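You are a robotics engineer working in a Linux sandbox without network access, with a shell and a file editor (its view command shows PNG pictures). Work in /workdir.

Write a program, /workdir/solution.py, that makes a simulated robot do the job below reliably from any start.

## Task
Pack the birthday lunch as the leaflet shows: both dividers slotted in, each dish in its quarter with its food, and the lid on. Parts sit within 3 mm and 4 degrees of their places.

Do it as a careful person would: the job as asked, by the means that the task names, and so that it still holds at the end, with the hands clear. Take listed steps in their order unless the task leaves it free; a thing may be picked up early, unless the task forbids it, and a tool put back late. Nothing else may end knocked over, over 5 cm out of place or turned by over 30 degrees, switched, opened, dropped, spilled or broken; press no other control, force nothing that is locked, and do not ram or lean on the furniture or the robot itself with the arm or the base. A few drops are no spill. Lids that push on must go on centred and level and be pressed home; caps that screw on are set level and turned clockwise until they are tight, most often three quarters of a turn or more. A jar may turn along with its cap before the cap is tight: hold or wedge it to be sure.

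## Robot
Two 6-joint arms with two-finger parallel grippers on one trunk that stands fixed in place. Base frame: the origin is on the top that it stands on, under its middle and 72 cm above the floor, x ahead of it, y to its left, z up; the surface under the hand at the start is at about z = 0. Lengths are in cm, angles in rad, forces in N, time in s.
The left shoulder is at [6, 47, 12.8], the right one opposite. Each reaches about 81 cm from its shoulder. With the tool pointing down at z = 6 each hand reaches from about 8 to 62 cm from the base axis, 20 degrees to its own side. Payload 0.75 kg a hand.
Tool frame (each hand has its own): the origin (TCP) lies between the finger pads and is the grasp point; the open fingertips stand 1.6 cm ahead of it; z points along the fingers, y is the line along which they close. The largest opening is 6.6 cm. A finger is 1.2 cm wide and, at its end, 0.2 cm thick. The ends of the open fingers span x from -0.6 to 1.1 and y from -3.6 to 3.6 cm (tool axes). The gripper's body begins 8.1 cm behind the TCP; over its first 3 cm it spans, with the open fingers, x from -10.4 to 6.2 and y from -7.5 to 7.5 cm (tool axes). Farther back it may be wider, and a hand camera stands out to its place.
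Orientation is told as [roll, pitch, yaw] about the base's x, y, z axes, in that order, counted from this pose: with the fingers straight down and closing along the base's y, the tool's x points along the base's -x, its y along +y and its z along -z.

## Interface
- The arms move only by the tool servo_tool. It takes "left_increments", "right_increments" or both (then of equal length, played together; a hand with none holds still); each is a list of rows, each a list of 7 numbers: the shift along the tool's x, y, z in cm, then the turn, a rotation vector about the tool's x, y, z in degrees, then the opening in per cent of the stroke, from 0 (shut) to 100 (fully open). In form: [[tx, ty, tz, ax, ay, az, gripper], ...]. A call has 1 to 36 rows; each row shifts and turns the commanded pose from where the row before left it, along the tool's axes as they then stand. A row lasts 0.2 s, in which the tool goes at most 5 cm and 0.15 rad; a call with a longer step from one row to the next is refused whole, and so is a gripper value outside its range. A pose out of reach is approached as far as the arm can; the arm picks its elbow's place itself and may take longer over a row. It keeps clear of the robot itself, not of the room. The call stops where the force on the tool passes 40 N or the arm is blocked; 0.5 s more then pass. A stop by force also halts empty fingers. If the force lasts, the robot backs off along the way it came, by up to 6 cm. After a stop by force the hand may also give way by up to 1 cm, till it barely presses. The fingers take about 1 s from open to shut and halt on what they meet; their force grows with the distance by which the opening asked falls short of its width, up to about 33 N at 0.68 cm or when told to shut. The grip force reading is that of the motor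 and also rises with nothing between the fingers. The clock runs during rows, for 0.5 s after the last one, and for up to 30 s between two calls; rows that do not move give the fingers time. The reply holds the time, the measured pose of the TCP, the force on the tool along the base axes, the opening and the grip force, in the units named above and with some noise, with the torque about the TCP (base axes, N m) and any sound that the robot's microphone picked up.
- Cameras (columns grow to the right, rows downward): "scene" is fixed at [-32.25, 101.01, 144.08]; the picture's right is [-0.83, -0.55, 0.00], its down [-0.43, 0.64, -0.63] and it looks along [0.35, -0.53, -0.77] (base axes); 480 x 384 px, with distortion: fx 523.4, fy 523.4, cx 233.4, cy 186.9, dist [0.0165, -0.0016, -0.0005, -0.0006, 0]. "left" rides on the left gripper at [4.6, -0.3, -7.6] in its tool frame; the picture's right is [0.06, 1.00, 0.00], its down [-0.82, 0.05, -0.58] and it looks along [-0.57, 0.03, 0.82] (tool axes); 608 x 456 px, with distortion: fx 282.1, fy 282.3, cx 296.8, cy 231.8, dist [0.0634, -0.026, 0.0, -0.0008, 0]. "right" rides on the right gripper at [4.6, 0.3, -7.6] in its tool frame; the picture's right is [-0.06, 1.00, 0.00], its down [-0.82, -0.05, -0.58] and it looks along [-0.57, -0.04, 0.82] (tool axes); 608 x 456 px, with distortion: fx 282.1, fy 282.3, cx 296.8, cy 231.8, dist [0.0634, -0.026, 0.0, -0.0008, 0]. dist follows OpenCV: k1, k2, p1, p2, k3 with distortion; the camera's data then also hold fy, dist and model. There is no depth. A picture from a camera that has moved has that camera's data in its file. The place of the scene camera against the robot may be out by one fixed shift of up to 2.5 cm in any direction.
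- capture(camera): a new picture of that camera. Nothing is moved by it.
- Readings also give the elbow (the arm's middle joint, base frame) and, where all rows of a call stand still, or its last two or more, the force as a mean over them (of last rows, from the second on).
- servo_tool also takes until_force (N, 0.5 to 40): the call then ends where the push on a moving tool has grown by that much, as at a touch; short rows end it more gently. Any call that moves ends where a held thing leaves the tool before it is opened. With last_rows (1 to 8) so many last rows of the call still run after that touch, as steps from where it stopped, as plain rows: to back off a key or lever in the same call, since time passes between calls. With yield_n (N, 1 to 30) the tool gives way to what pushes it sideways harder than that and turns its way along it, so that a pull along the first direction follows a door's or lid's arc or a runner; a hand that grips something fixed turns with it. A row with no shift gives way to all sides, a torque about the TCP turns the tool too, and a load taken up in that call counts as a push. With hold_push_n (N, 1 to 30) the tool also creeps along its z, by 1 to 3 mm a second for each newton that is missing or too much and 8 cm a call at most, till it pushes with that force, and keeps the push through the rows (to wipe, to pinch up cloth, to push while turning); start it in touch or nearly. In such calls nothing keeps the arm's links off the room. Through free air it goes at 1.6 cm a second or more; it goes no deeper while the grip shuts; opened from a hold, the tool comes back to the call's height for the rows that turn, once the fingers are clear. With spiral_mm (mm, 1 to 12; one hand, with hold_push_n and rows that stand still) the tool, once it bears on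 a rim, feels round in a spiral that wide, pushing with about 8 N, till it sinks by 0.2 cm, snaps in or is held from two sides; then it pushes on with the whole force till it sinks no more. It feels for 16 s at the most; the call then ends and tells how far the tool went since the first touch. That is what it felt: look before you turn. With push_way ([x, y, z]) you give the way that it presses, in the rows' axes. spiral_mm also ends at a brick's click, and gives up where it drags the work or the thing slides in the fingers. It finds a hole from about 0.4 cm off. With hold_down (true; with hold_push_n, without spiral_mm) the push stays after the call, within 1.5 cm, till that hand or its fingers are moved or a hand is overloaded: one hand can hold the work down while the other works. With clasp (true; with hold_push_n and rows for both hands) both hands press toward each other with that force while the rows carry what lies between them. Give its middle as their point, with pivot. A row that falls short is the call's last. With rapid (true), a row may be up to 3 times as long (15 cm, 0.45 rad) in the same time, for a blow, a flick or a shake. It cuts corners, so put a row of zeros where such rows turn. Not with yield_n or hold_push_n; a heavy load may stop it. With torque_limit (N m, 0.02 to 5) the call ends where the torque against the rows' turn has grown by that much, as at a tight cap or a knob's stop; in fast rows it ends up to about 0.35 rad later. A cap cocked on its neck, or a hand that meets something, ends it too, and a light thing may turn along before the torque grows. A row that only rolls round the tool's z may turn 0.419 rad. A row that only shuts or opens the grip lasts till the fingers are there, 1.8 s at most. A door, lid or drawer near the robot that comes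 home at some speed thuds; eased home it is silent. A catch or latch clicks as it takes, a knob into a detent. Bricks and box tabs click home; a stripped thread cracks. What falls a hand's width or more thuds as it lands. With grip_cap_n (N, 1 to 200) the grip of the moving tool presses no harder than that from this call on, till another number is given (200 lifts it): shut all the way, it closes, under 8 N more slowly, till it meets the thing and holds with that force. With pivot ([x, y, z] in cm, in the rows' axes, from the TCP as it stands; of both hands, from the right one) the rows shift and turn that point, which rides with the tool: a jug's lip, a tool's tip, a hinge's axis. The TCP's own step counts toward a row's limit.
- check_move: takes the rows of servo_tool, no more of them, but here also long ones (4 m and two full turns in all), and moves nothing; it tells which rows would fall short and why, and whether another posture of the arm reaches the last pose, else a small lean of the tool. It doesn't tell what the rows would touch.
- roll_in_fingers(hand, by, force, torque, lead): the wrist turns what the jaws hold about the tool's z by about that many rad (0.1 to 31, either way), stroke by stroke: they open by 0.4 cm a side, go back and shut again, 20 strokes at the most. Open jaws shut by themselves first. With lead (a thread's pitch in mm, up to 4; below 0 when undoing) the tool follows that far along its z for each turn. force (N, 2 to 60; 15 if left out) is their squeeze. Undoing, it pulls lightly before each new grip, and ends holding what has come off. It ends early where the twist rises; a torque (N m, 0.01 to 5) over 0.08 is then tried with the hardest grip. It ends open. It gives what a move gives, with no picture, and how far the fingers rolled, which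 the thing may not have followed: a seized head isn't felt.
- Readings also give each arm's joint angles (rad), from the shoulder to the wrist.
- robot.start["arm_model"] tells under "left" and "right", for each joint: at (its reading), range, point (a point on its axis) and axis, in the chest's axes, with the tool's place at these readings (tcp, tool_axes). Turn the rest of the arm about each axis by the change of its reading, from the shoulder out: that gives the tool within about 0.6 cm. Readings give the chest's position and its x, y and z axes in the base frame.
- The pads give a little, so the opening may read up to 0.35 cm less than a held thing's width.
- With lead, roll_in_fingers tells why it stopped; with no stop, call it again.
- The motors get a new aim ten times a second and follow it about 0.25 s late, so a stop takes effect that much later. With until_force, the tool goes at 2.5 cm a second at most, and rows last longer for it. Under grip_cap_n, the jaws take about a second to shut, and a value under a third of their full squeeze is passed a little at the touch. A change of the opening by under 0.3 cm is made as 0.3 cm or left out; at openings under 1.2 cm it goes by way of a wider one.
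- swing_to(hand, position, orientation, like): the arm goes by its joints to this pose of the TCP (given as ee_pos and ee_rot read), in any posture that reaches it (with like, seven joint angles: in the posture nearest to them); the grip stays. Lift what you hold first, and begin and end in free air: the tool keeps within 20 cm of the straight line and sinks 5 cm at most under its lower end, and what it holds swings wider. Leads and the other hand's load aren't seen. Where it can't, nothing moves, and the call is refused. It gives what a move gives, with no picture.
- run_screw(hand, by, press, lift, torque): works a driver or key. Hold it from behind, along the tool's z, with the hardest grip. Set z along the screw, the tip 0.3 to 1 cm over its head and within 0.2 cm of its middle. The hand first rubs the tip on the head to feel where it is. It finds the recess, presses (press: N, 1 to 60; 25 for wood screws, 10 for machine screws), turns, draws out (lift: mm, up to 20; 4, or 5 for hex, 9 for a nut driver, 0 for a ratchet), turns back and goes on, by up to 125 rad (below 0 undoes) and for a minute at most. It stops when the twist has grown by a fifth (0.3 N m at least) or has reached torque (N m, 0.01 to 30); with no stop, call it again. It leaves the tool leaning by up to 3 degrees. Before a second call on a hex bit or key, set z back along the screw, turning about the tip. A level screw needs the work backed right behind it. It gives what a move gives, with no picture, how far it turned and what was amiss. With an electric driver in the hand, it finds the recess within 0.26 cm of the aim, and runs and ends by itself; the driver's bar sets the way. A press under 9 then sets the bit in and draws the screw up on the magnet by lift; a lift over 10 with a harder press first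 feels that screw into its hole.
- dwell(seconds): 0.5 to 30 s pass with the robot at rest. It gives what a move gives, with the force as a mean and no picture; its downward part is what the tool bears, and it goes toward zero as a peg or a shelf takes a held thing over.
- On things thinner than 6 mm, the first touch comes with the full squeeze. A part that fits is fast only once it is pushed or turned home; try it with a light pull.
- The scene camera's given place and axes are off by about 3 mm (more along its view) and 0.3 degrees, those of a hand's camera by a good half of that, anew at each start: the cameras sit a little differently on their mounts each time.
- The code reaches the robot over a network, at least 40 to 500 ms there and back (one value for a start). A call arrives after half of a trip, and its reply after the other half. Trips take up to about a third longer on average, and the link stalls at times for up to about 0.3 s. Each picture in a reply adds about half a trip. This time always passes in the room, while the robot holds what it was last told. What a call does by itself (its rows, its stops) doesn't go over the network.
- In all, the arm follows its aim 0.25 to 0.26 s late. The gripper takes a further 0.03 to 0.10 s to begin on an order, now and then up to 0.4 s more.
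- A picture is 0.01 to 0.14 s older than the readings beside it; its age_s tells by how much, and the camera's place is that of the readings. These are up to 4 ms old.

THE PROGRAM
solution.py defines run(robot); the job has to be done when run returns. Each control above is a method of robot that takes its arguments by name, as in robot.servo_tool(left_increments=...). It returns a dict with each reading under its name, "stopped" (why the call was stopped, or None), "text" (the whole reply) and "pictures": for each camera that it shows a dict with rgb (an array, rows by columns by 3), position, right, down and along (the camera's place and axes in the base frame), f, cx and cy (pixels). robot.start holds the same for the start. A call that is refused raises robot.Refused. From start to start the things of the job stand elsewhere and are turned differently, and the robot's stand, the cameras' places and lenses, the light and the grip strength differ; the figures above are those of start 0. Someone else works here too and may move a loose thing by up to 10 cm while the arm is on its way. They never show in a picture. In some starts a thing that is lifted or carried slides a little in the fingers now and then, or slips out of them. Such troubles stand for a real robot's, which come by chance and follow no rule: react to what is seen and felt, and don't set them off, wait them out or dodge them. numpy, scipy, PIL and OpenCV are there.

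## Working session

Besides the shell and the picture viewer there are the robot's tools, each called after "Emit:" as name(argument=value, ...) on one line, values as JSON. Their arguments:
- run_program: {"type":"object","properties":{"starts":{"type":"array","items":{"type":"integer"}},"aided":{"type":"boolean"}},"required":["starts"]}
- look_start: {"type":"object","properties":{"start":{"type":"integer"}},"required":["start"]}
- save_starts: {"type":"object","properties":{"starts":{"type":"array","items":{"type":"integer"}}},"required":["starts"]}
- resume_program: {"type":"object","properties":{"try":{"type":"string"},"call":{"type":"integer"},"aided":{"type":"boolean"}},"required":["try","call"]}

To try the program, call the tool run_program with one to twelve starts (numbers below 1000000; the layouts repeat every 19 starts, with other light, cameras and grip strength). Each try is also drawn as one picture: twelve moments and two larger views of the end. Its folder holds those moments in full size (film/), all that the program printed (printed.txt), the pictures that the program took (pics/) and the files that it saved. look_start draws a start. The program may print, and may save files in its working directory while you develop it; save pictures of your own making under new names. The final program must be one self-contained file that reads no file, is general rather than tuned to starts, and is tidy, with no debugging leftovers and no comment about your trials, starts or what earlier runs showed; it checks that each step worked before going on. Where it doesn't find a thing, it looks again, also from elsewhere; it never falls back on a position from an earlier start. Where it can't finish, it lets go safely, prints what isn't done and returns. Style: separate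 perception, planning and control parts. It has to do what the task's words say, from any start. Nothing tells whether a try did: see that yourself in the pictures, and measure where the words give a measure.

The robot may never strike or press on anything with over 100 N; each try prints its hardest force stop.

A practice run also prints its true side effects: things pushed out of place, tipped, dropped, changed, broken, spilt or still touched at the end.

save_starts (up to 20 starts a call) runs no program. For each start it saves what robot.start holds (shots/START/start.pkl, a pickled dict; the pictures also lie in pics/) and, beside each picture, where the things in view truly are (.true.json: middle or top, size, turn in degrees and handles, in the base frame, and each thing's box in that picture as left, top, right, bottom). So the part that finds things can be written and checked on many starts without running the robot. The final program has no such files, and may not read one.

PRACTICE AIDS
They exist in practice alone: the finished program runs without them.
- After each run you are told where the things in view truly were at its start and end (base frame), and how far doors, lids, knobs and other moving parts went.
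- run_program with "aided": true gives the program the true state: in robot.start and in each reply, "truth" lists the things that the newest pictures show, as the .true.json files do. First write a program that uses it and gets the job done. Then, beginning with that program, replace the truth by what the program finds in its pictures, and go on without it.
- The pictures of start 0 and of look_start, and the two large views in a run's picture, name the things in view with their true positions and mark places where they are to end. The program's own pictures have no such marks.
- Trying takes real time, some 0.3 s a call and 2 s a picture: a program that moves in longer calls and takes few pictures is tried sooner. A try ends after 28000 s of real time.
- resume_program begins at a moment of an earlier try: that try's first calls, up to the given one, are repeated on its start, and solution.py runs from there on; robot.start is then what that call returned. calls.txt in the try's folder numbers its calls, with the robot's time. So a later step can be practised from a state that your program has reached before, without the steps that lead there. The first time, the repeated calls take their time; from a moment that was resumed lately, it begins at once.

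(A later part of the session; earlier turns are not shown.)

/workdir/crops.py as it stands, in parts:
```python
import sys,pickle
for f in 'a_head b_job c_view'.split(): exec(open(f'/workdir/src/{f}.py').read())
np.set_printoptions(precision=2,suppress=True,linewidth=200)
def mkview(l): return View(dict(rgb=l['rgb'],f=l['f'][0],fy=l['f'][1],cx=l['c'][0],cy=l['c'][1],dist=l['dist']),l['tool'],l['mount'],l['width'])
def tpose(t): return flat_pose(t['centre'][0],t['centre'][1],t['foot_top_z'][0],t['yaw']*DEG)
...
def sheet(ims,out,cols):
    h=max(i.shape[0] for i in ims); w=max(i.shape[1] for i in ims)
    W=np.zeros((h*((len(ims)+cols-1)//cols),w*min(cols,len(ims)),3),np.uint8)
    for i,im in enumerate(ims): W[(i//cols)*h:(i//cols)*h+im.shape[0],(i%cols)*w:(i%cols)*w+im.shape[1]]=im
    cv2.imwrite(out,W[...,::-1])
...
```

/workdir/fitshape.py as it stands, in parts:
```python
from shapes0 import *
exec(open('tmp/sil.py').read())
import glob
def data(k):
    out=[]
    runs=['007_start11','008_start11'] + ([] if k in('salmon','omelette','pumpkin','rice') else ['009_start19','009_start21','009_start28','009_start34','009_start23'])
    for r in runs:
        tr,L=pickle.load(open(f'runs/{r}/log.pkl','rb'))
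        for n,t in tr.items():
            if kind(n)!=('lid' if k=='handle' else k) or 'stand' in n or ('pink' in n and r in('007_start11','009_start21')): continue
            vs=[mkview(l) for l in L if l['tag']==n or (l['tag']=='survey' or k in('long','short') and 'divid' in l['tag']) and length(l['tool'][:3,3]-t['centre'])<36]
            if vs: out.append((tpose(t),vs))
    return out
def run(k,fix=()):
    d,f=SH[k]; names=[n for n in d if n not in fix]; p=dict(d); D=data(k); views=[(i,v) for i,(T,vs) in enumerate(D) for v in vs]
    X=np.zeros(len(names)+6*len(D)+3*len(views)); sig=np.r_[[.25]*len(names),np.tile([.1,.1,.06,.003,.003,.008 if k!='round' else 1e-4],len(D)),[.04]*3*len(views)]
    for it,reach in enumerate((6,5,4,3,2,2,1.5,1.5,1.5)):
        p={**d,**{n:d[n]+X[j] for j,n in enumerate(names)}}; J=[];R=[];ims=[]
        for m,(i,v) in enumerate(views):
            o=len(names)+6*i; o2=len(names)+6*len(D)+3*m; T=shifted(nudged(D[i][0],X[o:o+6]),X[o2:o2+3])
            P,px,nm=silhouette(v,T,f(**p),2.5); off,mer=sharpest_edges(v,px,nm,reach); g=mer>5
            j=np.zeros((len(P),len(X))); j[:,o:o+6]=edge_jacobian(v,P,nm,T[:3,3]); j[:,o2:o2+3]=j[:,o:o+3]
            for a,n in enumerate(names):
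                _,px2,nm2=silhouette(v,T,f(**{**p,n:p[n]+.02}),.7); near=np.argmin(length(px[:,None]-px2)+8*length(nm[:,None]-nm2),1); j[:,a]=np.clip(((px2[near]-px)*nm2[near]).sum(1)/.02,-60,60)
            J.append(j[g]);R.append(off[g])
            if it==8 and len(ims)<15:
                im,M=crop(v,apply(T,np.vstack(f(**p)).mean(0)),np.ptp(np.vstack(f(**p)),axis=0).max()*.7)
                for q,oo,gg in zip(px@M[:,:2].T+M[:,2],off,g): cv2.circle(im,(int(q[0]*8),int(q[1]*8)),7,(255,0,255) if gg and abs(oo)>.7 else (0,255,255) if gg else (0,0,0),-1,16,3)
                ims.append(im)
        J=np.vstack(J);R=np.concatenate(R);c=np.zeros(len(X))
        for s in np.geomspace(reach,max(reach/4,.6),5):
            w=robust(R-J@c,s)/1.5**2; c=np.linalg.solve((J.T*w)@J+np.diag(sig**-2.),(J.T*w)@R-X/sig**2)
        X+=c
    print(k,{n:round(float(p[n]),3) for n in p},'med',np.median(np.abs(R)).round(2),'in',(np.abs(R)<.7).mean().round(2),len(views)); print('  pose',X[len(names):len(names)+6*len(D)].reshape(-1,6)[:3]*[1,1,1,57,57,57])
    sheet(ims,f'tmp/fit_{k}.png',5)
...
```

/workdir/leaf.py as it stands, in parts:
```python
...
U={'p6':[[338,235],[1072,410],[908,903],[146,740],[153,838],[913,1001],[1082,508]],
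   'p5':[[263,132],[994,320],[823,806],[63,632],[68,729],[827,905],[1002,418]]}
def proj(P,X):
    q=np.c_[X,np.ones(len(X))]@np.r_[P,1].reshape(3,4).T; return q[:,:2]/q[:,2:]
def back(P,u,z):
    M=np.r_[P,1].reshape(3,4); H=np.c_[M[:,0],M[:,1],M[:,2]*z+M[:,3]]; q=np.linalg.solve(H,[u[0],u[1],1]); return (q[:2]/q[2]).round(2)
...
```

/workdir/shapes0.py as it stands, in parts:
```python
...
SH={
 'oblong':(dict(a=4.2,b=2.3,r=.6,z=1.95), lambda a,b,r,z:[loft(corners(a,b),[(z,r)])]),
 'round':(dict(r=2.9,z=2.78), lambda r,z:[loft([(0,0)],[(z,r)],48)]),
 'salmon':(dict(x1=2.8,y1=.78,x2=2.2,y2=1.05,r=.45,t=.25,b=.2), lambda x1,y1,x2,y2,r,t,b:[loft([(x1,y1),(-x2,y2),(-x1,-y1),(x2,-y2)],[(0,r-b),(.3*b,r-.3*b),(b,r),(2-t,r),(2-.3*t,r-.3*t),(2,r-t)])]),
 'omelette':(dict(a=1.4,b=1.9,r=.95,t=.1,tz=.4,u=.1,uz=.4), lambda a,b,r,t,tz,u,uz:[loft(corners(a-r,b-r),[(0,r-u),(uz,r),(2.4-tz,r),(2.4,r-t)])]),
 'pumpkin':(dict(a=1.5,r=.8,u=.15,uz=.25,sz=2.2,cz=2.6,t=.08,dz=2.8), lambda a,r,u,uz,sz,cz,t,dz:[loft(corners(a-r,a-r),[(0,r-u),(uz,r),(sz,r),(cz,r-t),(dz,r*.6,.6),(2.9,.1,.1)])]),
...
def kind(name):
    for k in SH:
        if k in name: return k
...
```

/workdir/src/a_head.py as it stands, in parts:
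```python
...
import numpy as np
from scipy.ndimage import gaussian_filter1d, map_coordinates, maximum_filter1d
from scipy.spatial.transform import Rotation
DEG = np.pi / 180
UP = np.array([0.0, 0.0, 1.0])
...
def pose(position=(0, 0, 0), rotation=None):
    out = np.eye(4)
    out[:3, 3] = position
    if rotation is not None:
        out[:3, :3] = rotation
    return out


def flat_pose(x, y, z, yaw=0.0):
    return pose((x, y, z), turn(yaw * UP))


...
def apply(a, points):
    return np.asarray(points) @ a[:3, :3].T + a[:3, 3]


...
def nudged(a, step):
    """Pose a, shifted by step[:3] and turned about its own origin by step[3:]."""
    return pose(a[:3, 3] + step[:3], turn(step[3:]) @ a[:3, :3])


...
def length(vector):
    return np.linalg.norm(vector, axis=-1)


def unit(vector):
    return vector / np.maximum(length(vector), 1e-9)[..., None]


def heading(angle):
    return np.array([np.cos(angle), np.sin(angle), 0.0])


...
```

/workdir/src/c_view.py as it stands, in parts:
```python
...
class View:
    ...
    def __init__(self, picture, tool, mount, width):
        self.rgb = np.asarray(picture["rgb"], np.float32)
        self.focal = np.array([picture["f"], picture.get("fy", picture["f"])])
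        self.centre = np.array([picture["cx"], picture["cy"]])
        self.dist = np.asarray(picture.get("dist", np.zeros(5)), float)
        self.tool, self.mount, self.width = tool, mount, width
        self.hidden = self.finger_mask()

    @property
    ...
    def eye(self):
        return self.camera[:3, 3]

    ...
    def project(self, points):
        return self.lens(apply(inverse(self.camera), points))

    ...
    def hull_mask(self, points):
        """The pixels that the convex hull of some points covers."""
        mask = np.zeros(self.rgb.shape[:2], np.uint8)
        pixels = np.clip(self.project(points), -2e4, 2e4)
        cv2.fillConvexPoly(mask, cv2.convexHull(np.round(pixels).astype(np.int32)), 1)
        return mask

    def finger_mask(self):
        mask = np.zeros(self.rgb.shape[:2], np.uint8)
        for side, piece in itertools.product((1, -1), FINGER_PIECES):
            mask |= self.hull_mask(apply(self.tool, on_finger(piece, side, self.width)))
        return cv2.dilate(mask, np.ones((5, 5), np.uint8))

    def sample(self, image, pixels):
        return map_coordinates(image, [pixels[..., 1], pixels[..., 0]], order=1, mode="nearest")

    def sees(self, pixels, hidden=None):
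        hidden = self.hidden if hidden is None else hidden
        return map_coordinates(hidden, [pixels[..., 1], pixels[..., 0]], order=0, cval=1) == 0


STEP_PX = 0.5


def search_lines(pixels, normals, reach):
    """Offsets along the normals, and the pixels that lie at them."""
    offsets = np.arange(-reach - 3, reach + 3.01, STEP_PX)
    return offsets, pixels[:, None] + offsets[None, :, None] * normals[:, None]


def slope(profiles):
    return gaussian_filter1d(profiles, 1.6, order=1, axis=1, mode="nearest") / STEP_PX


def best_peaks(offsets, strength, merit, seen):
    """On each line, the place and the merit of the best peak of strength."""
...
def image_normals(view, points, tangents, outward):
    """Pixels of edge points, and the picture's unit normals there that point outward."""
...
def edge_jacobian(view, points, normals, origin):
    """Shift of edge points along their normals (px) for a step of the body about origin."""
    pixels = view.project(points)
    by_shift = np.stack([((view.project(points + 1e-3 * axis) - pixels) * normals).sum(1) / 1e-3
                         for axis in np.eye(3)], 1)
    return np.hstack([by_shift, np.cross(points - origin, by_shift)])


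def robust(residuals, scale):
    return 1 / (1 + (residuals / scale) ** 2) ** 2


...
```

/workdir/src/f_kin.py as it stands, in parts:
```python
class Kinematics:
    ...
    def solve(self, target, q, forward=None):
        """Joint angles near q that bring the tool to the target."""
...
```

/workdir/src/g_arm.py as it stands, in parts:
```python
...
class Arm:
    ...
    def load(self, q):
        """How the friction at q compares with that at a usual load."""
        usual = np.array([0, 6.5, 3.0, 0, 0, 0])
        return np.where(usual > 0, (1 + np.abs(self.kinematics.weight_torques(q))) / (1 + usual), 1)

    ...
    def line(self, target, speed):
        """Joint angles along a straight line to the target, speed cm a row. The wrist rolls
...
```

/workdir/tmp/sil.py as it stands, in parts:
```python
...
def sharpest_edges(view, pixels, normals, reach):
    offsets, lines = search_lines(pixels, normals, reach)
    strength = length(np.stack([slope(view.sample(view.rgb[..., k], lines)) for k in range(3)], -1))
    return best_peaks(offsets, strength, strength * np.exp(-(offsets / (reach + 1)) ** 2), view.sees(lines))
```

View /workdir/tmp/m.png

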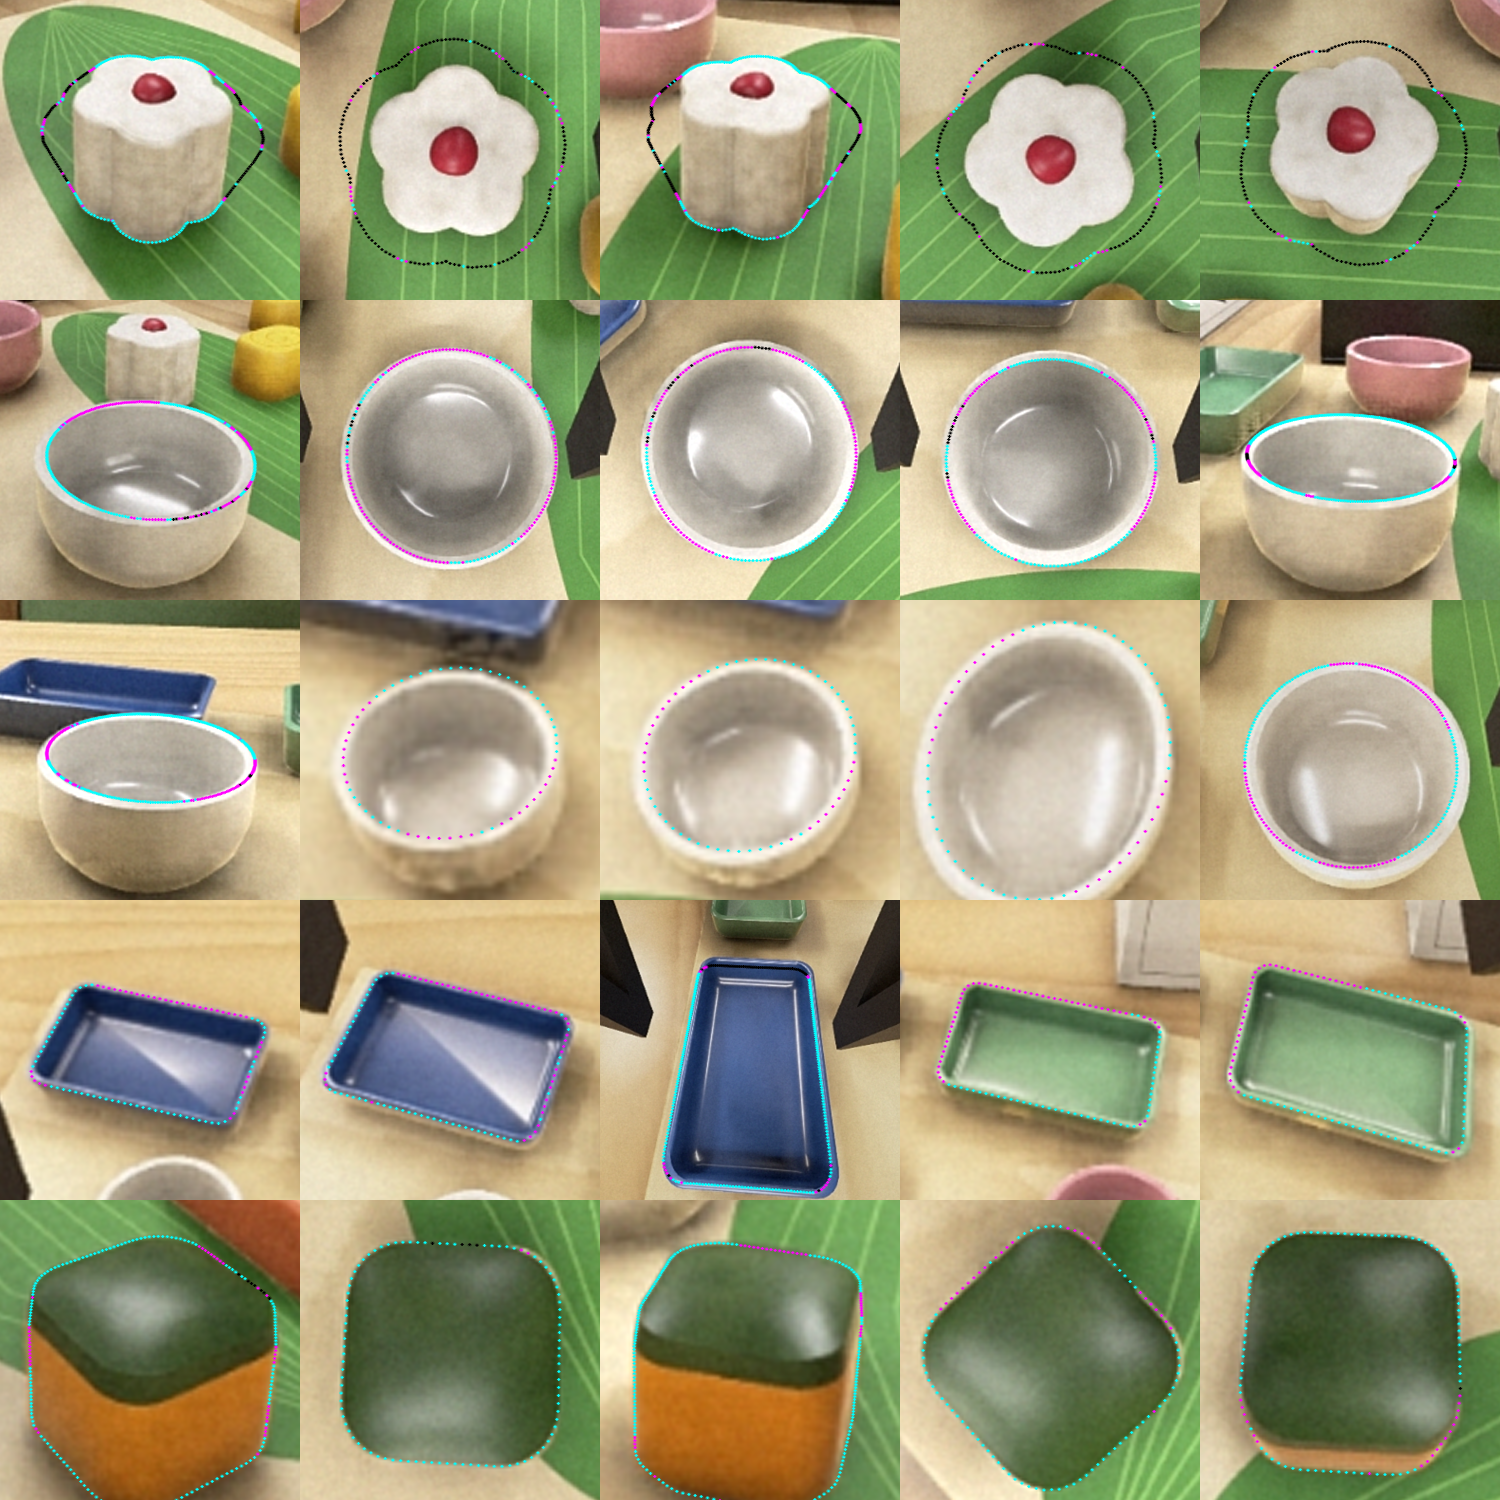

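```bash
cd /workdir && cat > src/b_job.py <<'E'
# =====================================================================================
# The job: what the things look like, how they can be held, and where the leaflet puts them
# =====================================================================================

CASE_OUTER = (12.0, 9.8)
CASE_INNER = (11.42, 9.22)
CASE_HEIGHT = 5.5
CASE_FLOOR = 0.5

# Ranges of hue (degrees), saturation and brightness (against the picture's bright parts).
PAINTS = {
    "red": ((-14, 17), (0.52, 2), (0.12, 9)),
    "pink": ((-45, 13), (0.11, 0.54), (0.3, 9)),
    "salmon": ((10, 28), (0.33, 2), (0.3, 9)),
    "orange": ((22, 38), (0.6, 2), (0.25, 9)),
    "yellow": ((36, 66), (0.48, 2), (0.3, 9)),
    "skin": ((55, 115), (0.14, 0.62), (0.12, 0.6)),
    "jade": ((97, 170), (0.1, 0.45), (0.2, 9)),
    "blue": ((190, 260), (0.14, 2), (0.15, 9)),
    "white": ((-99, 399), (-1, 0.17), (0.45, 9)),
    "black": ((-99, 399), (-1, 2), (-1, 0.33)),
}


def loft(centres, levels, steps=24):
    """A convex body. At each level (z, radius) its outline keeps that radius round the centres."""
    ring = np.array([heading(angle)[:2] for angle in np.arange(steps) * 2 * np.pi / steps])
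    points = []
    for z, radius in levels:
        cloud = (np.array(centres)[:, None] + radius * ring).reshape(-1, 2)
        outline = cloud[cv2.convexHull(cloud.astype(np.float32), returnPoints=False)[:, 0]]
        points.append(np.c_[outline, np.full(len(outline), z)])
    return np.vstack(points)


def corners(x, y):
    return [(x, y), (-x, y), (-x, -y), (x, -y)]


def block(xs, half_width, zs):
    return np.array(list(itertools.product(xs, (-half_width, half_width), zs)), float)


@dataclass
class Patch:
    """A part of a thing that shows in some paints, as a union of convex pieces."""
    paints: tuple
    pieces: list
    on_top: bool = False


@dataclass
class Solid:
    """A prism with rounded corners that the hand must not touch; with a wall, it is hollow."""
    half: tuple
    top: float
    radius: float = 0.0
    wall: float = 0.0
    place: np.ndarray = field(default_factory=pose)


@dataclass
class Grip:
    """Where the fingertips go (in the thing's frame), and the heading of their closing line."""
    point: tuple
    closing: float
    width: float
    cost: float = 0.0


@dataclass(eq=False)
class Kind:
    name: str
    patches: list
    solids: list
    grips: list
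    period: float            # the turn after which its shape repeats; 0 for a round thing
    squeeze: float = 200.0   # N
    marks: tuple = ()        # points of dark lines on its top, which tell its front from its back
    restings: tuple = ()     # turns that lay it on another face

    @property
    def height(self):
        return max(solid.top for solid in self.solids)

    @property
    def middle(self):
        return np.array([0, 0, self.height / 2])


def divider(name, half, bridge):
    pieces = [block((-half, -0.32), 0.245, (0, 3.97)), block((0.32, half), 0.245, (0, 3.97)),
              block((-half, half), 0.245, bridge)]
    return Kind(name, [Patch(("red",), pieces)], [Solid((half, 0.25), 4.0)], [], np.pi)


def oblong_dish(name, paint):
    rim = loft(corners(4.15, 2.25), [(1.92, 0.65)])
    solids = [Solid((4.8, 2.9), 2.0, 0.6, 0.3), Solid((4.8, 2.9), 0.3, 0.6)]
    return Kind(name, [Patch((paint,), [rim])], solids, [], np.pi)


def round_dish(name, paint):
    rim = loft([(0, 0)], [(2.77, 2.95)], 48)
    solids = [Solid((2.95, 2.95), 2.8, 2.95, 0.3), Solid((2.6, 2.6), 0.6, 2.6)]
    return Kind(name, [Patch((paint,), [rim])], solids, [], 0.0)


def salmon():
    centres = [(2.71, 0.74), (-2.22, 1.02), (-2.71, -0.74), (2.22, -1.02)]
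    body = loft(centres, [(0, 0.2), (0.1, 0.44), (0.34, 0.54), (1.81, 0.54), (1.94, 0.48), (2, 0.35)])
    solid = Solid((3.2, 1.42), 2.0, 0.5, place=flat_pose(0, 0, 0, -3.2 * DEG))
    return Kind("salmon", [Patch(("salmon",), [body])], [solid], [], np.pi, 4.0)


def omelette():
    body = loft(corners(0.41, 0.91), [(0, 0.76), (0.28, 1.0), (2.26, 1.0), (2.4, 0.93)])
    return Kind("omelette", [Patch(("yellow",), [body])], [Solid((1.41, 1.91), 2.4, 0.9)], [], np.pi, 4.0)


def pumpkin():
    centres = corners(0.675, 0.675)
    skin = np.vstack([loft(centres, [(2.2, 0.84), (2.72, 0.77)]), loft([(0, 0)], [(2.9, 0.6)], 8)])
    body = np.vstack([loft(centres, [(0, 0.46), (0.5, 0.84)]), skin])
    patches = [Patch(("orange", "skin"), [body]), Patch(("skin",), [skin])]
    return Kind("pumpkin", patches, [Solid((1.51, 1.51), 2.9, 0.8)], [], np.pi / 2, 4.0)


def rice():
    lobes = [[1.0 * heading(k * 72 * DEG)[:2]] for k in range(5)]
    top = [loft(lobe, [(2.85, 0.97)]) for lobe in lobes] + [loft([(0, 0)], [(2.85, 1.0)], 8)]
    body = [loft(lobe, [(0, 0.8), (0.25, 1.0), (2.75, 1.0), (2.9, 0.9)]) for lobe in lobes]
    plum = loft([(0, 0)], [(2.9, 0.55), (3.08, 0.45), (3.2, 0.2)], 12)
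    patches = [Patch(("white",), top, True), Patch(("red",), [plum], True),
               Patch((), body + [loft([(0, 0)], [(0, 1.0), (2.9, 1.0)], 8)])]
    return Kind("rice", patches, [Solid((1.97, 1.97), 3.0, 1.97)], [], 72 * DEG, 4.0)


def lid():
    plate = block((-11.96, 11.96), 9.77, (0.75, 1.2))
    handle = loft(corners(3.58, 0.59), [(1.3, 0.2), (2.8, 0.2), (3.0, 0.03)], 12)
    solids = [Solid(CASE_OUTER, 1.2), Solid((3.8, 0.8), 3.0)]
    return Kind("lid", [Patch(("black",), [plate]), Patch(("red",), [handle])], solids, [], np.pi)


CASE = Kind("case", [Patch(("red",), [block((-CASE_INNER[0], CASE_INNER[0]), CASE_INNER[1], (CASE_HEIGHT,))])],
            [Solid(CASE_OUTER, CASE_HEIGHT, 0, 0.58), Solid(CASE_OUTER, CASE_FLOOR)], [], np.pi)

E
cat > src/e_fit.py <<'E'
def silhouette(view, place, pieces, spacing=3.0):
    """Points on the outline of some convex pieces, spacing px apart, with their pixels and normals."""
    def flat(points):
        return (points[:, :2] - view.eye[:2]) / np.maximum(view.eye[2] - points[:, 2:], 0.1)

    loops, found = [], []
    for piece in pieces:
        points = apply(place, piece)
        order = cv2.convexHull(flat(points).astype(np.float32), returnPoints=False)[:, 0]
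        loops.append(points[np.r_[order, order[0]]])
    for loop in loops:
        marks = np.r_[0, np.cumsum(length(np.diff(flat(loop), axis=0)))]
        count = int(np.clip(marks[-1] * view.focal[0] / spacing, 8, 500))
        along = np.interp((np.arange(count) + 0.5) / count * marks[-1], marks, np.arange(len(marks)))
        index = np.minimum(along.astype(int), len(loop) - 2)
        tangents = np.diff(loop, axis=0)[index]
        points = loop[index] + (along - index)[:, None] * tangents
        free = np.ones(count, bool)
        for other in (flat(other) for other in loops if other is not loop):
            inward = unit(np.diff(other, axis=0))[:, ::-1] * (-1, 1)
            free &= (flat(points) @ inward.T - (other[:-1] * inward).sum(1)).min(1) < 1e-3
        found.append(np.hstack([points, unit(tangents), points - loop[:-1].mean(0)])[free])
    points, tangents, outward = np.hsplit(np.vstack(found), 3)
    return points, *image_normals(view, points, tangents, outward)


def patch_edges(view, place, patch, reach, blocked):
    """Searches for a patch's outline. For each of its points in view: the point, its normal, how
    far off the edge was found, how far that is trusted, and the paint just inside and outside."""
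    points, pixels, normals = silhouette(view, place, patch.pieces)
    seen = view.sees(pixels + 3 * normals) & view.sees(pixels - 3 * normals)
    if patch.on_top:
        seen &= unit(view.eye - points) @ place[:3, 2] > 0.3
    if blocked and seen.any():
        seen[seen] = ~blocked(points[seen], view.eye)
    points, pixels, normals = points[seen], pixels[seen], normals[seen]
    offsets, lines = search_lines(pixels, normals, reach)
    strength = length(slope(view.sample(view.rgb, lines)))
    paint = view.sample(view.paint(patch.paints), lines)
    inside, outside = (uniform_filter1d(paint, 5, axis=1, mode="nearest")[:, np.clip(
        np.arange(len(offsets)) + shift, 0, len(offsets) - 1)] for shift in (-5, 5))
    contrast = np.maximum(inside - outside, 0) + (0.12 if reach < 4 else 0)
    merit = contrast * np.sqrt(strength) * (strength > 2.5) / (1 + (offsets / (reach + 1)) ** 2)
    offset, merit = best_peaks(offsets, strength, merit, view.sees(lines))
    middle = len(offsets) // 2
    return points, normals, offset, np.clip(merit - 0.15, 0, 1), inside[:, middle], outside[:, middle]


@dataclass
class Sighting:
    place: np.ndarray
    score: float      # 0 to 1: how well edges and paints bear the place out
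    extent: int       # how many points of the outline were in view


def fit(kind, views, guess, spread, reaches=(8, 5, 3, 2, 2), blocked=None, axes=np.eye(3)):
    """The pose near a guess that fits the pictures best. The spread tells how far the guess may be
    off: three shifts and three turns, along the given axes."""
    frame = np.kron(np.eye(2), axes)
    prior = frame @ np.diag(np.asarray(spread, float) ** -2) @ frame.T
    centred, step, sighting = guess @ pose(kind.middle), np.zeros(6), Sighting(guess, 0.0, 0)
    for reach in reaches:
        middle = nudged(centred, step)
        found = [(view, patch, *patch_edges(view, middle @ pose(-kind.middle), patch, reach, blocked))
                 for view, patch in itertools.product(views, kind.patches) if patch.paints or reach < 4]
        jacobian = np.vstack([edge_jacobian(f[0], f[2], f[3], middle[:3, 3]) for f in found])
        offset, trust, inside, outside = (np.concatenate([f[k] for f in found]) for k in (4, 5, 6, 7))
        if np.count_nonzero(trust) < 12:
            return Sighting(guess, 0.0, len(offset))
        change = np.zeros(6)
        for scale in np.geomspace(reach + 1, max(reach / 3, 1.2), 5):
            weighted = jacobian.T * trust * robust(offset - jacobian @ change, scale) / max(1.5, reach / 2) ** 2
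            change = np.linalg.solve(weighted @ jacobian + prior, weighted @ offset - prior @ step)
        step += change
        painted = np.concatenate([np.full(len(f[2]), bool(f[1].paints)) for f in found])
        edges = np.mean((trust > 0) * robust(offset - jacobian @ change, 2.0))
        paints = np.mean((inside - 0.5 * outside)[painted]) if painted.any() else 0.0
        sighting = Sighting(nudged(centred, step) @ pose(-kind.middle), edges * np.sqrt(max(paints, 0)), len(offset))
    return sighting


CELL = 0.35


def spot(kind, view, level, count=3, ignore=None):
    """Likely upright poses of a kind of thing on the given level, by its paints: (score, pose)."""
    xs = np.arange(2.0, 58.0, CELL)
    ys = view.eye[1] + np.arange(-42.0, 42.0, CELL)
    grid = np.stack([*np.meshgrid(xs, ys), np.zeros((len(ys), len(xs)))], -1)
    yaws = np.arange(0, kind.period - 1e-6, 9 * DEG if kind.solids[0].half[0] > 6 else 18 * DEG) if kind.period else [0]
    patches = [patch for patch in kind.patches if patch.paints]
    scores = np.zeros((len(yaws), len(ys), len(xs)), np.float32)
    for patch in patches:
        heights = np.vstack(patch.pieces)[:, 2]
        points = grid + (level + 0.75 * heights.max() + 0.25 * heights.min()) * UP
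        pixels = view.project(points)
        seen = view.sees(pixels) & ~(ignore(points) if ignore else np.False_)
        evidence = ((view.sample(view.paint(patch.paints), pixels) - 0.35) * seen).astype(np.float32)
        for k, yaw in enumerate(yaws):
            scores[k] += cv2.filter2D(evidence, -1, stencil(patch, yaw), borderType=cv2.BORDER_CONSTANT) / len(patches)
    best, found = scores.max(0), []
    for _ in range(count):
        row, column = np.unravel_index(best.argmax(), best.shape)
        place = flat_pose(xs[column], ys[row], level, yaws[scores[:, row, column].argmax()])
        found.append((float(best[row, column]), place))
        best[length(grid[..., :2] - place[:2, 3]) < 2.4] = -1
    return found


def stencil(patch, yaw):
    """Weights that add up the evidence on a patch's plan, less that on a band round it."""
    half = int(length(np.vstack(patch.pieces)[:, :2]).max() / CELL) + 5
    plan = np.zeros((2 * half + 1, 2 * half + 1), np.uint8)
    for piece in patch.pieces:
        cells = apply(flat_pose(0, 0, 0, yaw), piece)[:, :2] / CELL + half
        cv2.fillConvexPoly(plan, cv2.convexHull(np.round(16 * cells).astype(np.int32)), 1, shift=4)
    distance = cv2.distanceTransform(1 - plan, cv2.DIST_L2, 3)
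    band = (distance > 1) & (distance < 4.5)
    return (plan / plan.sum() - band / band.sum()).astype(np.float32)


E
python - <<'E'
p='/workdir/src/c_view.py'; s=open(p).read()
s=s.replace('''    def sample(self, image, pixels):
        return map_coordinates(image, [pixels[..., 1], pixels[..., 0]], order=1, mode="nearest")
''','''    def sample(self, image, pixels):
        if image.ndim == 3:
            return np.stack([self.sample(image[..., k], pixels) for k in range(3)], -1)
        return map_coordinates(image, [pixels[..., 1], pixels[..., 0]], order=1, mode="nearest")

    def paint(self, names):
        """For each pixel, how far (0 to 1) it shows one of these paints."""
        if names not in self.painted:
            hsv = cv2.cvtColor(cv2.GaussianBlur(self.rgb, (0, 0), 0.6) / 255, cv2.COLOR_RGB2HSV)
            hsv[..., 0] = (hsv[..., 0] + 70) % 360 - 70
            hsv[..., 2] /= np.percentile(hsv[..., 2][self.hidden == 0], 85)
            out = np.zeros(self.hidden.shape, np.float32)
            for name in names:
                low, high = np.array(PAINTS[name], np.float32).T
                margin = np.minimum(hsv - low, high - hsv) / np.float32([7, 0.1, 0.16])
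                out += np.clip(margin + 0.5, 0, 1).prod(2)
            self.painted[names] = np.minimum(out, 1)
        return self.painted[names]
''').replace("        self.hidden = self.finger_mask()\n","        self.hidden, self.painted = self.finger_mask(), {}\n")
open(p,'w').write(s)
p='/workdir/src/a_head.py'; s=open(p).read()
s=s.replace("map_coordinates, maximum_filter1d","map_coordinates, maximum_filter1d, uniform_filter1d")
open(p,'w').write(s)
p='/workdir/crops.py'; s=open(p).read()
s=s.replace("'a_head b_job c_view'","'a_head b_job c_view d_calib e_fit'")
open(p,'w').write(s)
E
cat > t_spot.py <<'E'
from crops import *
import glob,time
K={'long divider':divider('long divider',11.33,(0,2.0)),'short divider':divider('short divider',9.12,(2.05,3.97)),'blue oblong dish':oblong_dish('blue','blue'),'green oblong dish':oblong_dish('green','jade'),'white round dish':round_dish('white','white'),'pink round dish':round_dish('pink','pink'),'grilled salmon piece':salmon(),'omelette slice':omelette(),'simmered pumpkin piece':pumpkin(),'moulded rice':rice(),'lacquer lid':lid(),'lacquer lunch case':CASE}
if __name__=='__main__':
  from collections import defaultdict
  good=defaultdict(list); bad=defaultdict(list)
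  for d in sorted(glob.glob('runs/009_*')):
    if d.endswith('22'): continue
    tr,L=pickle.load(open(d+'/log.pkl','rb'))
    for i,l in enumerate(L):
        if l['tag']!='survey': continue
        v=mkview(l)
        for n,k in K.items():
            lev=0.8 if 'divider' in n else 0 if 'lac' in n else .6
            ts=[t for t in l['truth'] if t['name']==n] or [t for t in tr.values() if t['name']==n]
            for s,T in spot(k,v,lev,3):
                if s<.2: continue
                f=fit(k,[v],T,(1,1,.4,.03,.03,.3),(6,4,3,2,2))
                e=min(length(T[:2,3]-t['centre'][:2]) for t in ts); e2=min(length(f.place[:2,3]-t['centre'][:2]) for t in ts)
                (good if min(e,e2)<1.5 else bad)[n].append((s,f.score,f.extent,e2,int(d[-2:]),i,*f.place[:2,3]))
  for n in K:
    g=np.array(good[n]); b=np.array(bad[n]).reshape(-1,8)
    print(n,len(g),'spot',np.percentile(g[:,0],[0,25,50]),'fit',np.percentile(g[:,1],[0,25,50]),'err',np.percentile(g[:,3],[50,90,100]),'| bad',len(b)); 
    for r in b[np.argsort(-b[:,0]*b[:,1])[:2]]: print('     ',r)
E
time python t_spot.py
```

```text
long divider 9 spot [0.54 0.56 0.68] fit [0.74 0.8  0.81] err [0.18 0.46 0.73] | bad 93
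      [  0.77   0.85 172.     5.12  26.    18.    27.23 -29.6 ]
      [  0.72   0.82 175.     4.82  19.    18.    27.41 -24.35]
short divider 10 spot [0.61 0.75 0.78] fit [0.84 0.87 0.88] err [0.2  0.67 0.84] | bad 102
      [  0.88   0.81 168.     4.27  23.    18.    30.96 -25.39]
      [  0.86   0.79 161.     4.97  34.    18.    31.64 -24.92]
blue oblong dish 33 spot [0.48 0.87 0.88] fit [0.6  0.91 0.92] err [0.31 0.56 1.19] | bad 64
      [ 0.53  0.64 86.    1.53 31.    6.   43.98 28.79]
      [ 0.52  0.65 81.    1.66 20.    8.   44.38 21.95]
green oblong dish 40 spot [0.35 0.75 0.82] fit [0.28 0.81 0.86] err [0.45 1.2  1.37] | bad 59
      [ 0.45  0.71 67.    1.59 33.    7.   41.56 16.51]
      [ 0.52  0.6  86.    1.52 29.    6.   41.93 16.68]
white round dish 32 spot [0.52 0.69 0.87] fit [0.73 0.87 0.91] err [0.2  0.46 0.62] | bad 95
      [ 0.55  0.46 56.   19.21 20.    6.   47.32  3.03]
      [ 0.55  0.46 56.   19.58 20.    7.   48.07  3.17]
pink round dish 51 spot [0.2  0.27 0.72] fit [0.22 0.52 0.74] err [0.3  0.73 1.34] | bad 62
      [ 0.53  0.35 44.   22.81 27.    6.   29.54 13.33]
      [ 0.45  0.37 43.   20.6  31.   18.   32.62 -4.8 ]
grilled salmon piece 17 spot [0.21 0.42 0.57] fit [0.65 0.79 0.85] err [0.24 0.47 0.54] | bad 98
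      [  0.53   0.49  54.    64.89  28.    18.    38.47 -28.78]
      [  0.46   0.54  53.    64.44  31.    18.    38.42 -26.66]
omelette slice 31 spot [0.3  0.58 0.87] fit [0.37 0.71 0.78] err [0.26 0.49 1.28] | bad 84
      [ 0.48  0.33 41.   18.95 34.    8.   33.96 41.63]
      [  0.57   0.26  35.    60.57  31.    18.    24.11 -37.9 ]
simmered pumpkin piece 22 spot [0.23 0.3  0.45] fit [0.44 0.61 0.65] err [0.46 0.79 0.93] | bad 90
      [ 0.63  0.45 68.    6.02 33.    6.   27.26 19.14]
      [ 0.61  0.43 66.    6.43 33.    7.   27.7  19.11]
moulded rice 21 spot [0.45 0.49 0.54] fit [0.66 0.84 0.86] err [0.16 0.44 0.53] | bad 108
      [ 0.29  0.45 95.    8.95 33.    6.   33.92 29.72]
      [ 0.32  0.39 86.   10.39 27.    7.   35.49 47.02]
lacquer lid 10 spot [0.69 0.74 0.76] fit [0.73 0.75 0.77] err [0.35 0.52 0.69] | bad 107
      [  0.61   0.67 196.     3.06  23.    18.    27.46 -43.89]
      [  0.59   0.66 198.     2.88  34.    18.    27.62 -43.58]
lacquer lunch case 9 spot [0.22 0.24 0.24] fit [0.64 0.91 0.92] err [0.25 0.94 0.99] | bad 37
      [ 0.3   0.96 73.    4.12 28.    7.   24.97 -2.2 ]
      [  0.57   0.5  174.     2.3   27.     6.    28.02  17.3 ]
real	0m30.108s
user	0m29.971s
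sys	0m0.472s
```

```bash
cd /workdir && python - <<'E'
s=open('fitshape.py').read()
s=s.replace("exec(open('tmp/sil.py').read())","""PAINT={'blue':'blue','green':'jade','white':'white','pink':'pink','rice':'white'}
SH['ricetop']=(dict(R=1.97,r=.97,h=2.85,T=0.), lambda R,r,h,T:[loft0([(R-r)*heading(k*72*DEG+T*.1)[:2]],[(h,r)]) for k in range(5)]+[loft0([(0,0)],[(h,1.)],8)])
SH['rice']=(dict(R=2.,r=1.0,h=2.9,u=.2), lambda R,r,h,u:[loft0([(R-r)*heading(k*72*DEG)[:2]],[(0,r-u),(u,r),(h-.15,r),(h,r-.1)]) for k in range(5)]+[loft0([(0,0)],[(0,1.),(h,1.)],8)])
SH['round']=(dict(r=2.95,z=2.77),SH['round'][1]); SH['oblong']=(dict(a=4.8,b=2.9,r=.65,z=1.92),lambda a,b,r,z:[loft0(corners(a-r,b-r),[(z,r)])])
loft0=loft""")
s=s.replace("if kind(n)!=('lid' if k=='handle' else k)","if kind(n)!={'handle':'lid','ricetop':'rice'}.get(k,k)").replace("('salmon','omelette','pumpkin','rice')","('salmon','omelette','pumpkin','rice','ricetop')")
s=s.replace("if vs: out.append((tpose(t),vs))","""for v in vs: v.name=n
            vs=[v for v in vs if length(v.eye-t['centre'])<22]
            if vs: out.append((tpose(t),vs))""")
s=s.replace("P,px,nm=silhouette(v,T,f(**p),2.5); off,mer=sharpest_edges(v,px,nm,reach); g=mer>5","P,nm,off,mer,_,_=patch_edges(v,T,Patch(tuple(c for a,c in PAINT.items() if a in v.name and k!='rice'),f(**p)),min(reach,3.5) if k=='rice' else reach,None); px=v.project(P); g=mer>.05")
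s=s.replace("np.tile([.1,.1,.06,","np.tile([.25,.25,.06,")
open('fitshape.py','w').write(s)
E
time python fitshape.py ricetop rice oblong round; python - <<'E'
import cv2,numpy as np
ims=[cv2.imread(f'tmp/fit_{k}.png')[a:h] for k,a,h in (('ricetop',0,300),('round',0,600),('oblong',0,600))]
cv2.imwrite('tmp/m.png',np.vstack(ims))
E
```

```text
ricetop {'R': 1.974, 'r': 1.014, 'h': 3.332, 'T': 0.078} med 0.25 in 0.84 9
  pose [[-0.01 -0.    0.03 -0.08 -0.02  0.06]]
rice {'R': 2.003, 'r': 1.022, 'h': 3.37, 'u': 0.34} med 0.19 in 0.93 9
  pose [[-0.   -0.    0.04 -0.06 -0.06  0.28]]
oblong {'a': 4.743, 'b': 2.877, 'r': 0.791, 'z': 2.157} med 0.15 in 0.87 10
  pose [[-0.4   0.16  0.18 -0.06  0.    0.54]
 [-0.24  0.18 -0.05 -0.   -0.    0.55]
 [-0.56  0.22 -0.02  0.02 -0.01 -0.42]]
round {'r': 2.961, 'z': 2.942} med 0.17 in 0.9 15
  pose [[ 0.01 -0.02  0.11 -0.03 -0.01  0.  ]
 [ 0.08  0.03  0.13 -0.24 -0.15  0.  ]
 [-0.37 -0.01  0.07  0.   -0.02  0.  ]]
real	0m9.900s
user	0m13.704s
sys	0m0.184s
```

View /workdir/tmp/m.png

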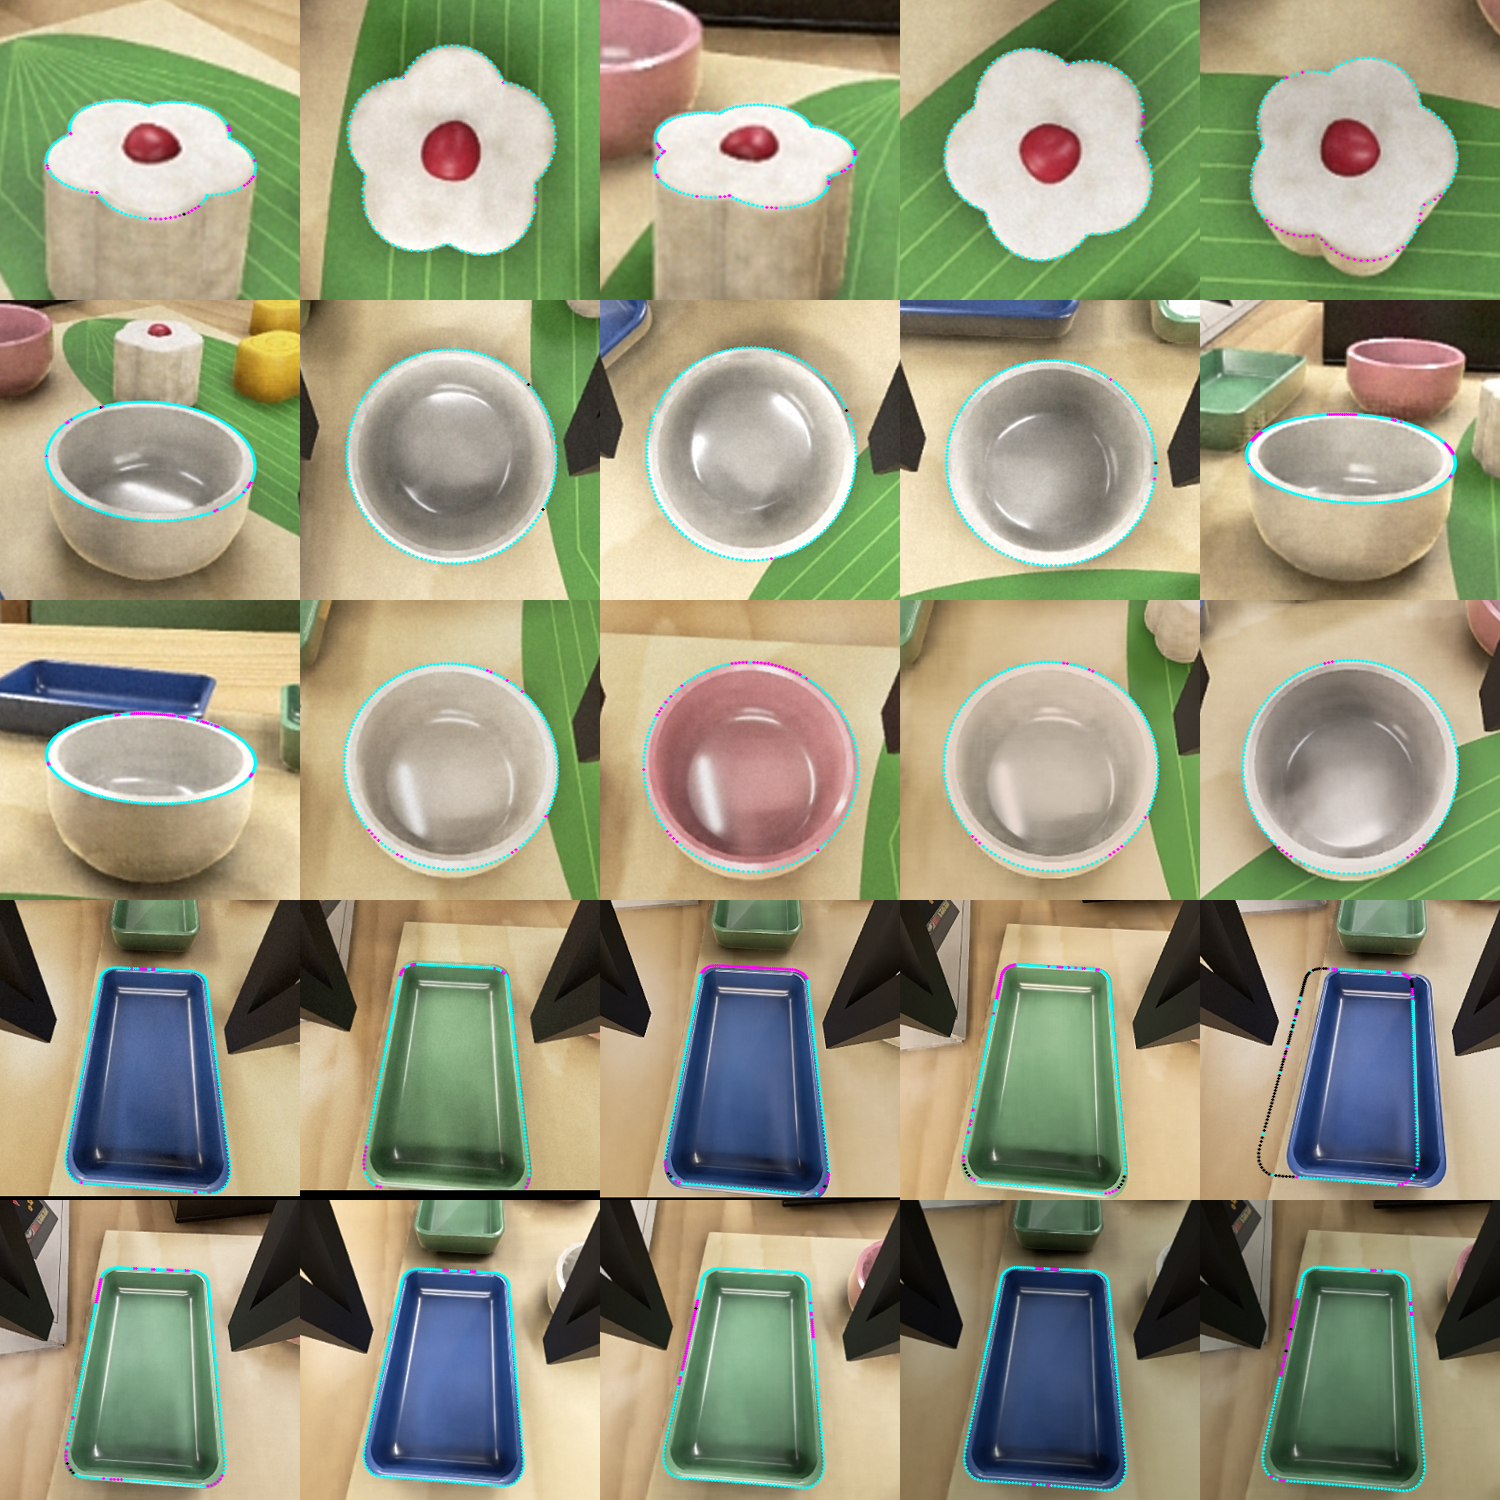

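```bash
cd /workdir && cat > tmp/a.py <<'E'
import glob,sys; sys.path.insert(0,'.')
from t_spot import *
rows=[]
for d in sorted(glob.glob('runs/009_*')):
    tr,L=pickle.load(open(d+'/log.pkl','rb')); W=[]
    for l in L:
        if l['hand']!='left' or l['tag'] not in('case','survey'): continue
        v=mkview(l); hsv=cv2.cvtColor(cv2.GaussianBlur(v.rgb,(0,0),1.5)/255,cv2.COLOR_RGB2HSV)
        m=(v.hidden==0)&(hsv[...,0]>22)&(hsv[...,0]<55)&(hsv[...,1]>.15)&(hsv[...,1]<.6)&(hsv[...,2]>.55)&(hsv[...,2]<.95)
        p=v.rgb[m]; W.append(np.median(p[:,[0,2]]/p[:,1:2],0))
    r=[int(d[-2:]),*np.median(W,0),*np.std(W,0),*W[0]]
    for n in ('white round dish','green oblong dish','moulded rice'):
        l=[l for l in L if l['tag']==n][0]; v=mkview(l); t=[t for t in l['truth'] if t['name']==n][0]
        m=v.hull_mask(apply(tpose(t),loft([(0,0)],[(2.9,1.6)])))>0; p=v.rgb[m]; r+=list(np.median(p[:,[0,2]]/p[:,1:2],0))
    rows.append(r)
R=np.array(rows); np.set_printoptions(precision=3); print(R)
print('raw',R[:,7:].std(0)); print('bal',(R[:,7:]/np.tile(R[:,1:3]/R[:,1:3].mean(0),3)).std(0)); print(R.mean(0))
E
python tmp/a.py
```

```text
Traceback (most recent call last):
  File "/workdir/tmp/a.py", line 13, in <module>
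    l=[l for l in L if l['tag']==n][0]; v=mkview(l); t=[t for t in l['truth'] if t['name']==n][0]
      ~~~~~~~~~~~~~~~~~~~~~~~~~~~~~^^^
IndexError: list index out of range
```

```bash
cd /workdir && sed -i "s/^    tr,L=pickle.load(open(d+'\/log.pkl','rb')); W=\[\]/    if d.endswith('27'): continue\n&/" tmp/a.py && python tmp/a.py
```

```text
[[19.     1.157  0.736  0.024  0.02   1.161  0.735  1.061  0.911  0.788  0.747  1.027  0.96 ]
 [20.     1.16   0.786  0.008  0.012  1.153  0.8    1.032  0.983  0.761  0.837  1.035  0.983]
 [21.     1.159  0.763  0.022  0.028  1.186  0.732  1.073  0.912  0.798  0.768  1.078  0.935]
 [22.     1.193  0.728  0.013  0.012  1.182  0.75   1.06   0.922  0.761  0.763  1.033  0.975]
 [23.     1.137  0.733  0.011  0.009  1.149  0.73   1.008  0.928  0.739  0.775  0.989  0.956]
 [26.     1.098  0.795  0.005  0.009  1.098  0.811  0.985  0.995  0.733  0.845  1.     0.996]
 [28.     1.15   0.78   0.012  0.01   1.165  0.773  1.065  0.947  0.801  0.841  1.036  0.973]
 [29.     1.164  0.745  0.022  0.011  1.159  0.755  1.039  0.949  0.778  0.812  1.037  0.972]
 [31.     1.218  0.748  0.021  0.006  1.225  0.752  1.067  0.956  0.785  0.801  1.02   0.972]
 [33.     1.16   0.747  0.027  0.016  1.185  0.752  1.053  0.925  0.767  0.771  1.013  0.978]
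 [34.     1.163  0.756  0.012  0.007  1.168  0.756  1.033  0.951  0.767  0.803  1.02   0.98 ]]
raw [0.026 0.026 0.021 0.033 0.022 0.015]
bal [0.019 0.018 0.02  0.019 0.027 0.025]
[26.     1.16   0.756  0.016  0.013  1.167  0.759  1.043  0.943  0.771  0.797  1.026  0.971]
```

```bash
cd /workdir && cat > tmp/a.py <<'E'
import sys,io,contextlib; sys.path.insert(0,'.')
with contextlib.redirect_stdout(io.StringIO()): exec(open('leaf.py').read())
from t_spot import *
out=[]
def panel(tag):
    u=np.array(U[tag],float); return cv2.imread(f'tmp/sr_{tag}.png')[...,::-1],least_squares(lambda P:(proj(P,X)-u).ravel(),np.array([30,8,0,600,7,-25,-18,650,0,0,0.]),x_scale='jac').x
im,P=panel('p6')
th=np.linspace(0,700,200); spiral=(1.2-.00158*th)[:,None]*np.c_[np.cos(th*DEG),1.36*np.sin(th*DEG)]
for c,z,S in (((-5.82,4.72),2.8,[salmon().patches[0].pieces[0]]),((3.82,-4.72),3.2,[omelette().patches[0].pieces[0]]),((7.82,-4.72),3.2,[omelette().patches[0].pieces[0]]),((-5.82,-4.72),None,rice().patches[0].pieces),((5.82,4.72),None,[pumpkin().patches[1].pieces[0]])):
    if z is None:
        uu=(386,598) if c[0]<0 else (841,455); z=min(np.arange(3,10,.05),key=lambda z:length(back(P,uu,z)-c)); print(z,back(P,uu,z))
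    g=np.arange(-3.7,3.7,1/70); Xg,Yg=np.meshgrid(g,-g); px=proj(P,np.c_[Xg.ravel()+c[0],Yg.ravel()+c[1],Xg.ravel()*0+z]).reshape(*Xg.shape,2).astype(np.float32)
    r=cv2.remap(np.ascontiguousarray(im),px[...,0],px[...,1],cv2.INTER_CUBIC).astype(np.float32); r=(r+2.0*(r-cv2.GaussianBlur(r,(0,0),14))).clip(0,255).astype(np.uint8)
    for s in S:
        h=cv2.convexHull(((s[:,:2]*[1,-1]+3.7)*70).astype(np.int32)); cv2.polylines(r,[h],True,(0,0,255),1)
    if c[0] in(7.82,):
        for q in spiral[::6]: cv2.circle(r,tuple(((q*[1,-1]+3.7)*70).astype(int).tolist()),1,(255,0,0),-1)
    out.append(r)
sheet(out,'tmp/m.png',3)
E
python tmp/a.py
```

```text
8.39999999999998 [-5.97 -4.79]
7.6499999999999835 [5.8  4.71]
```

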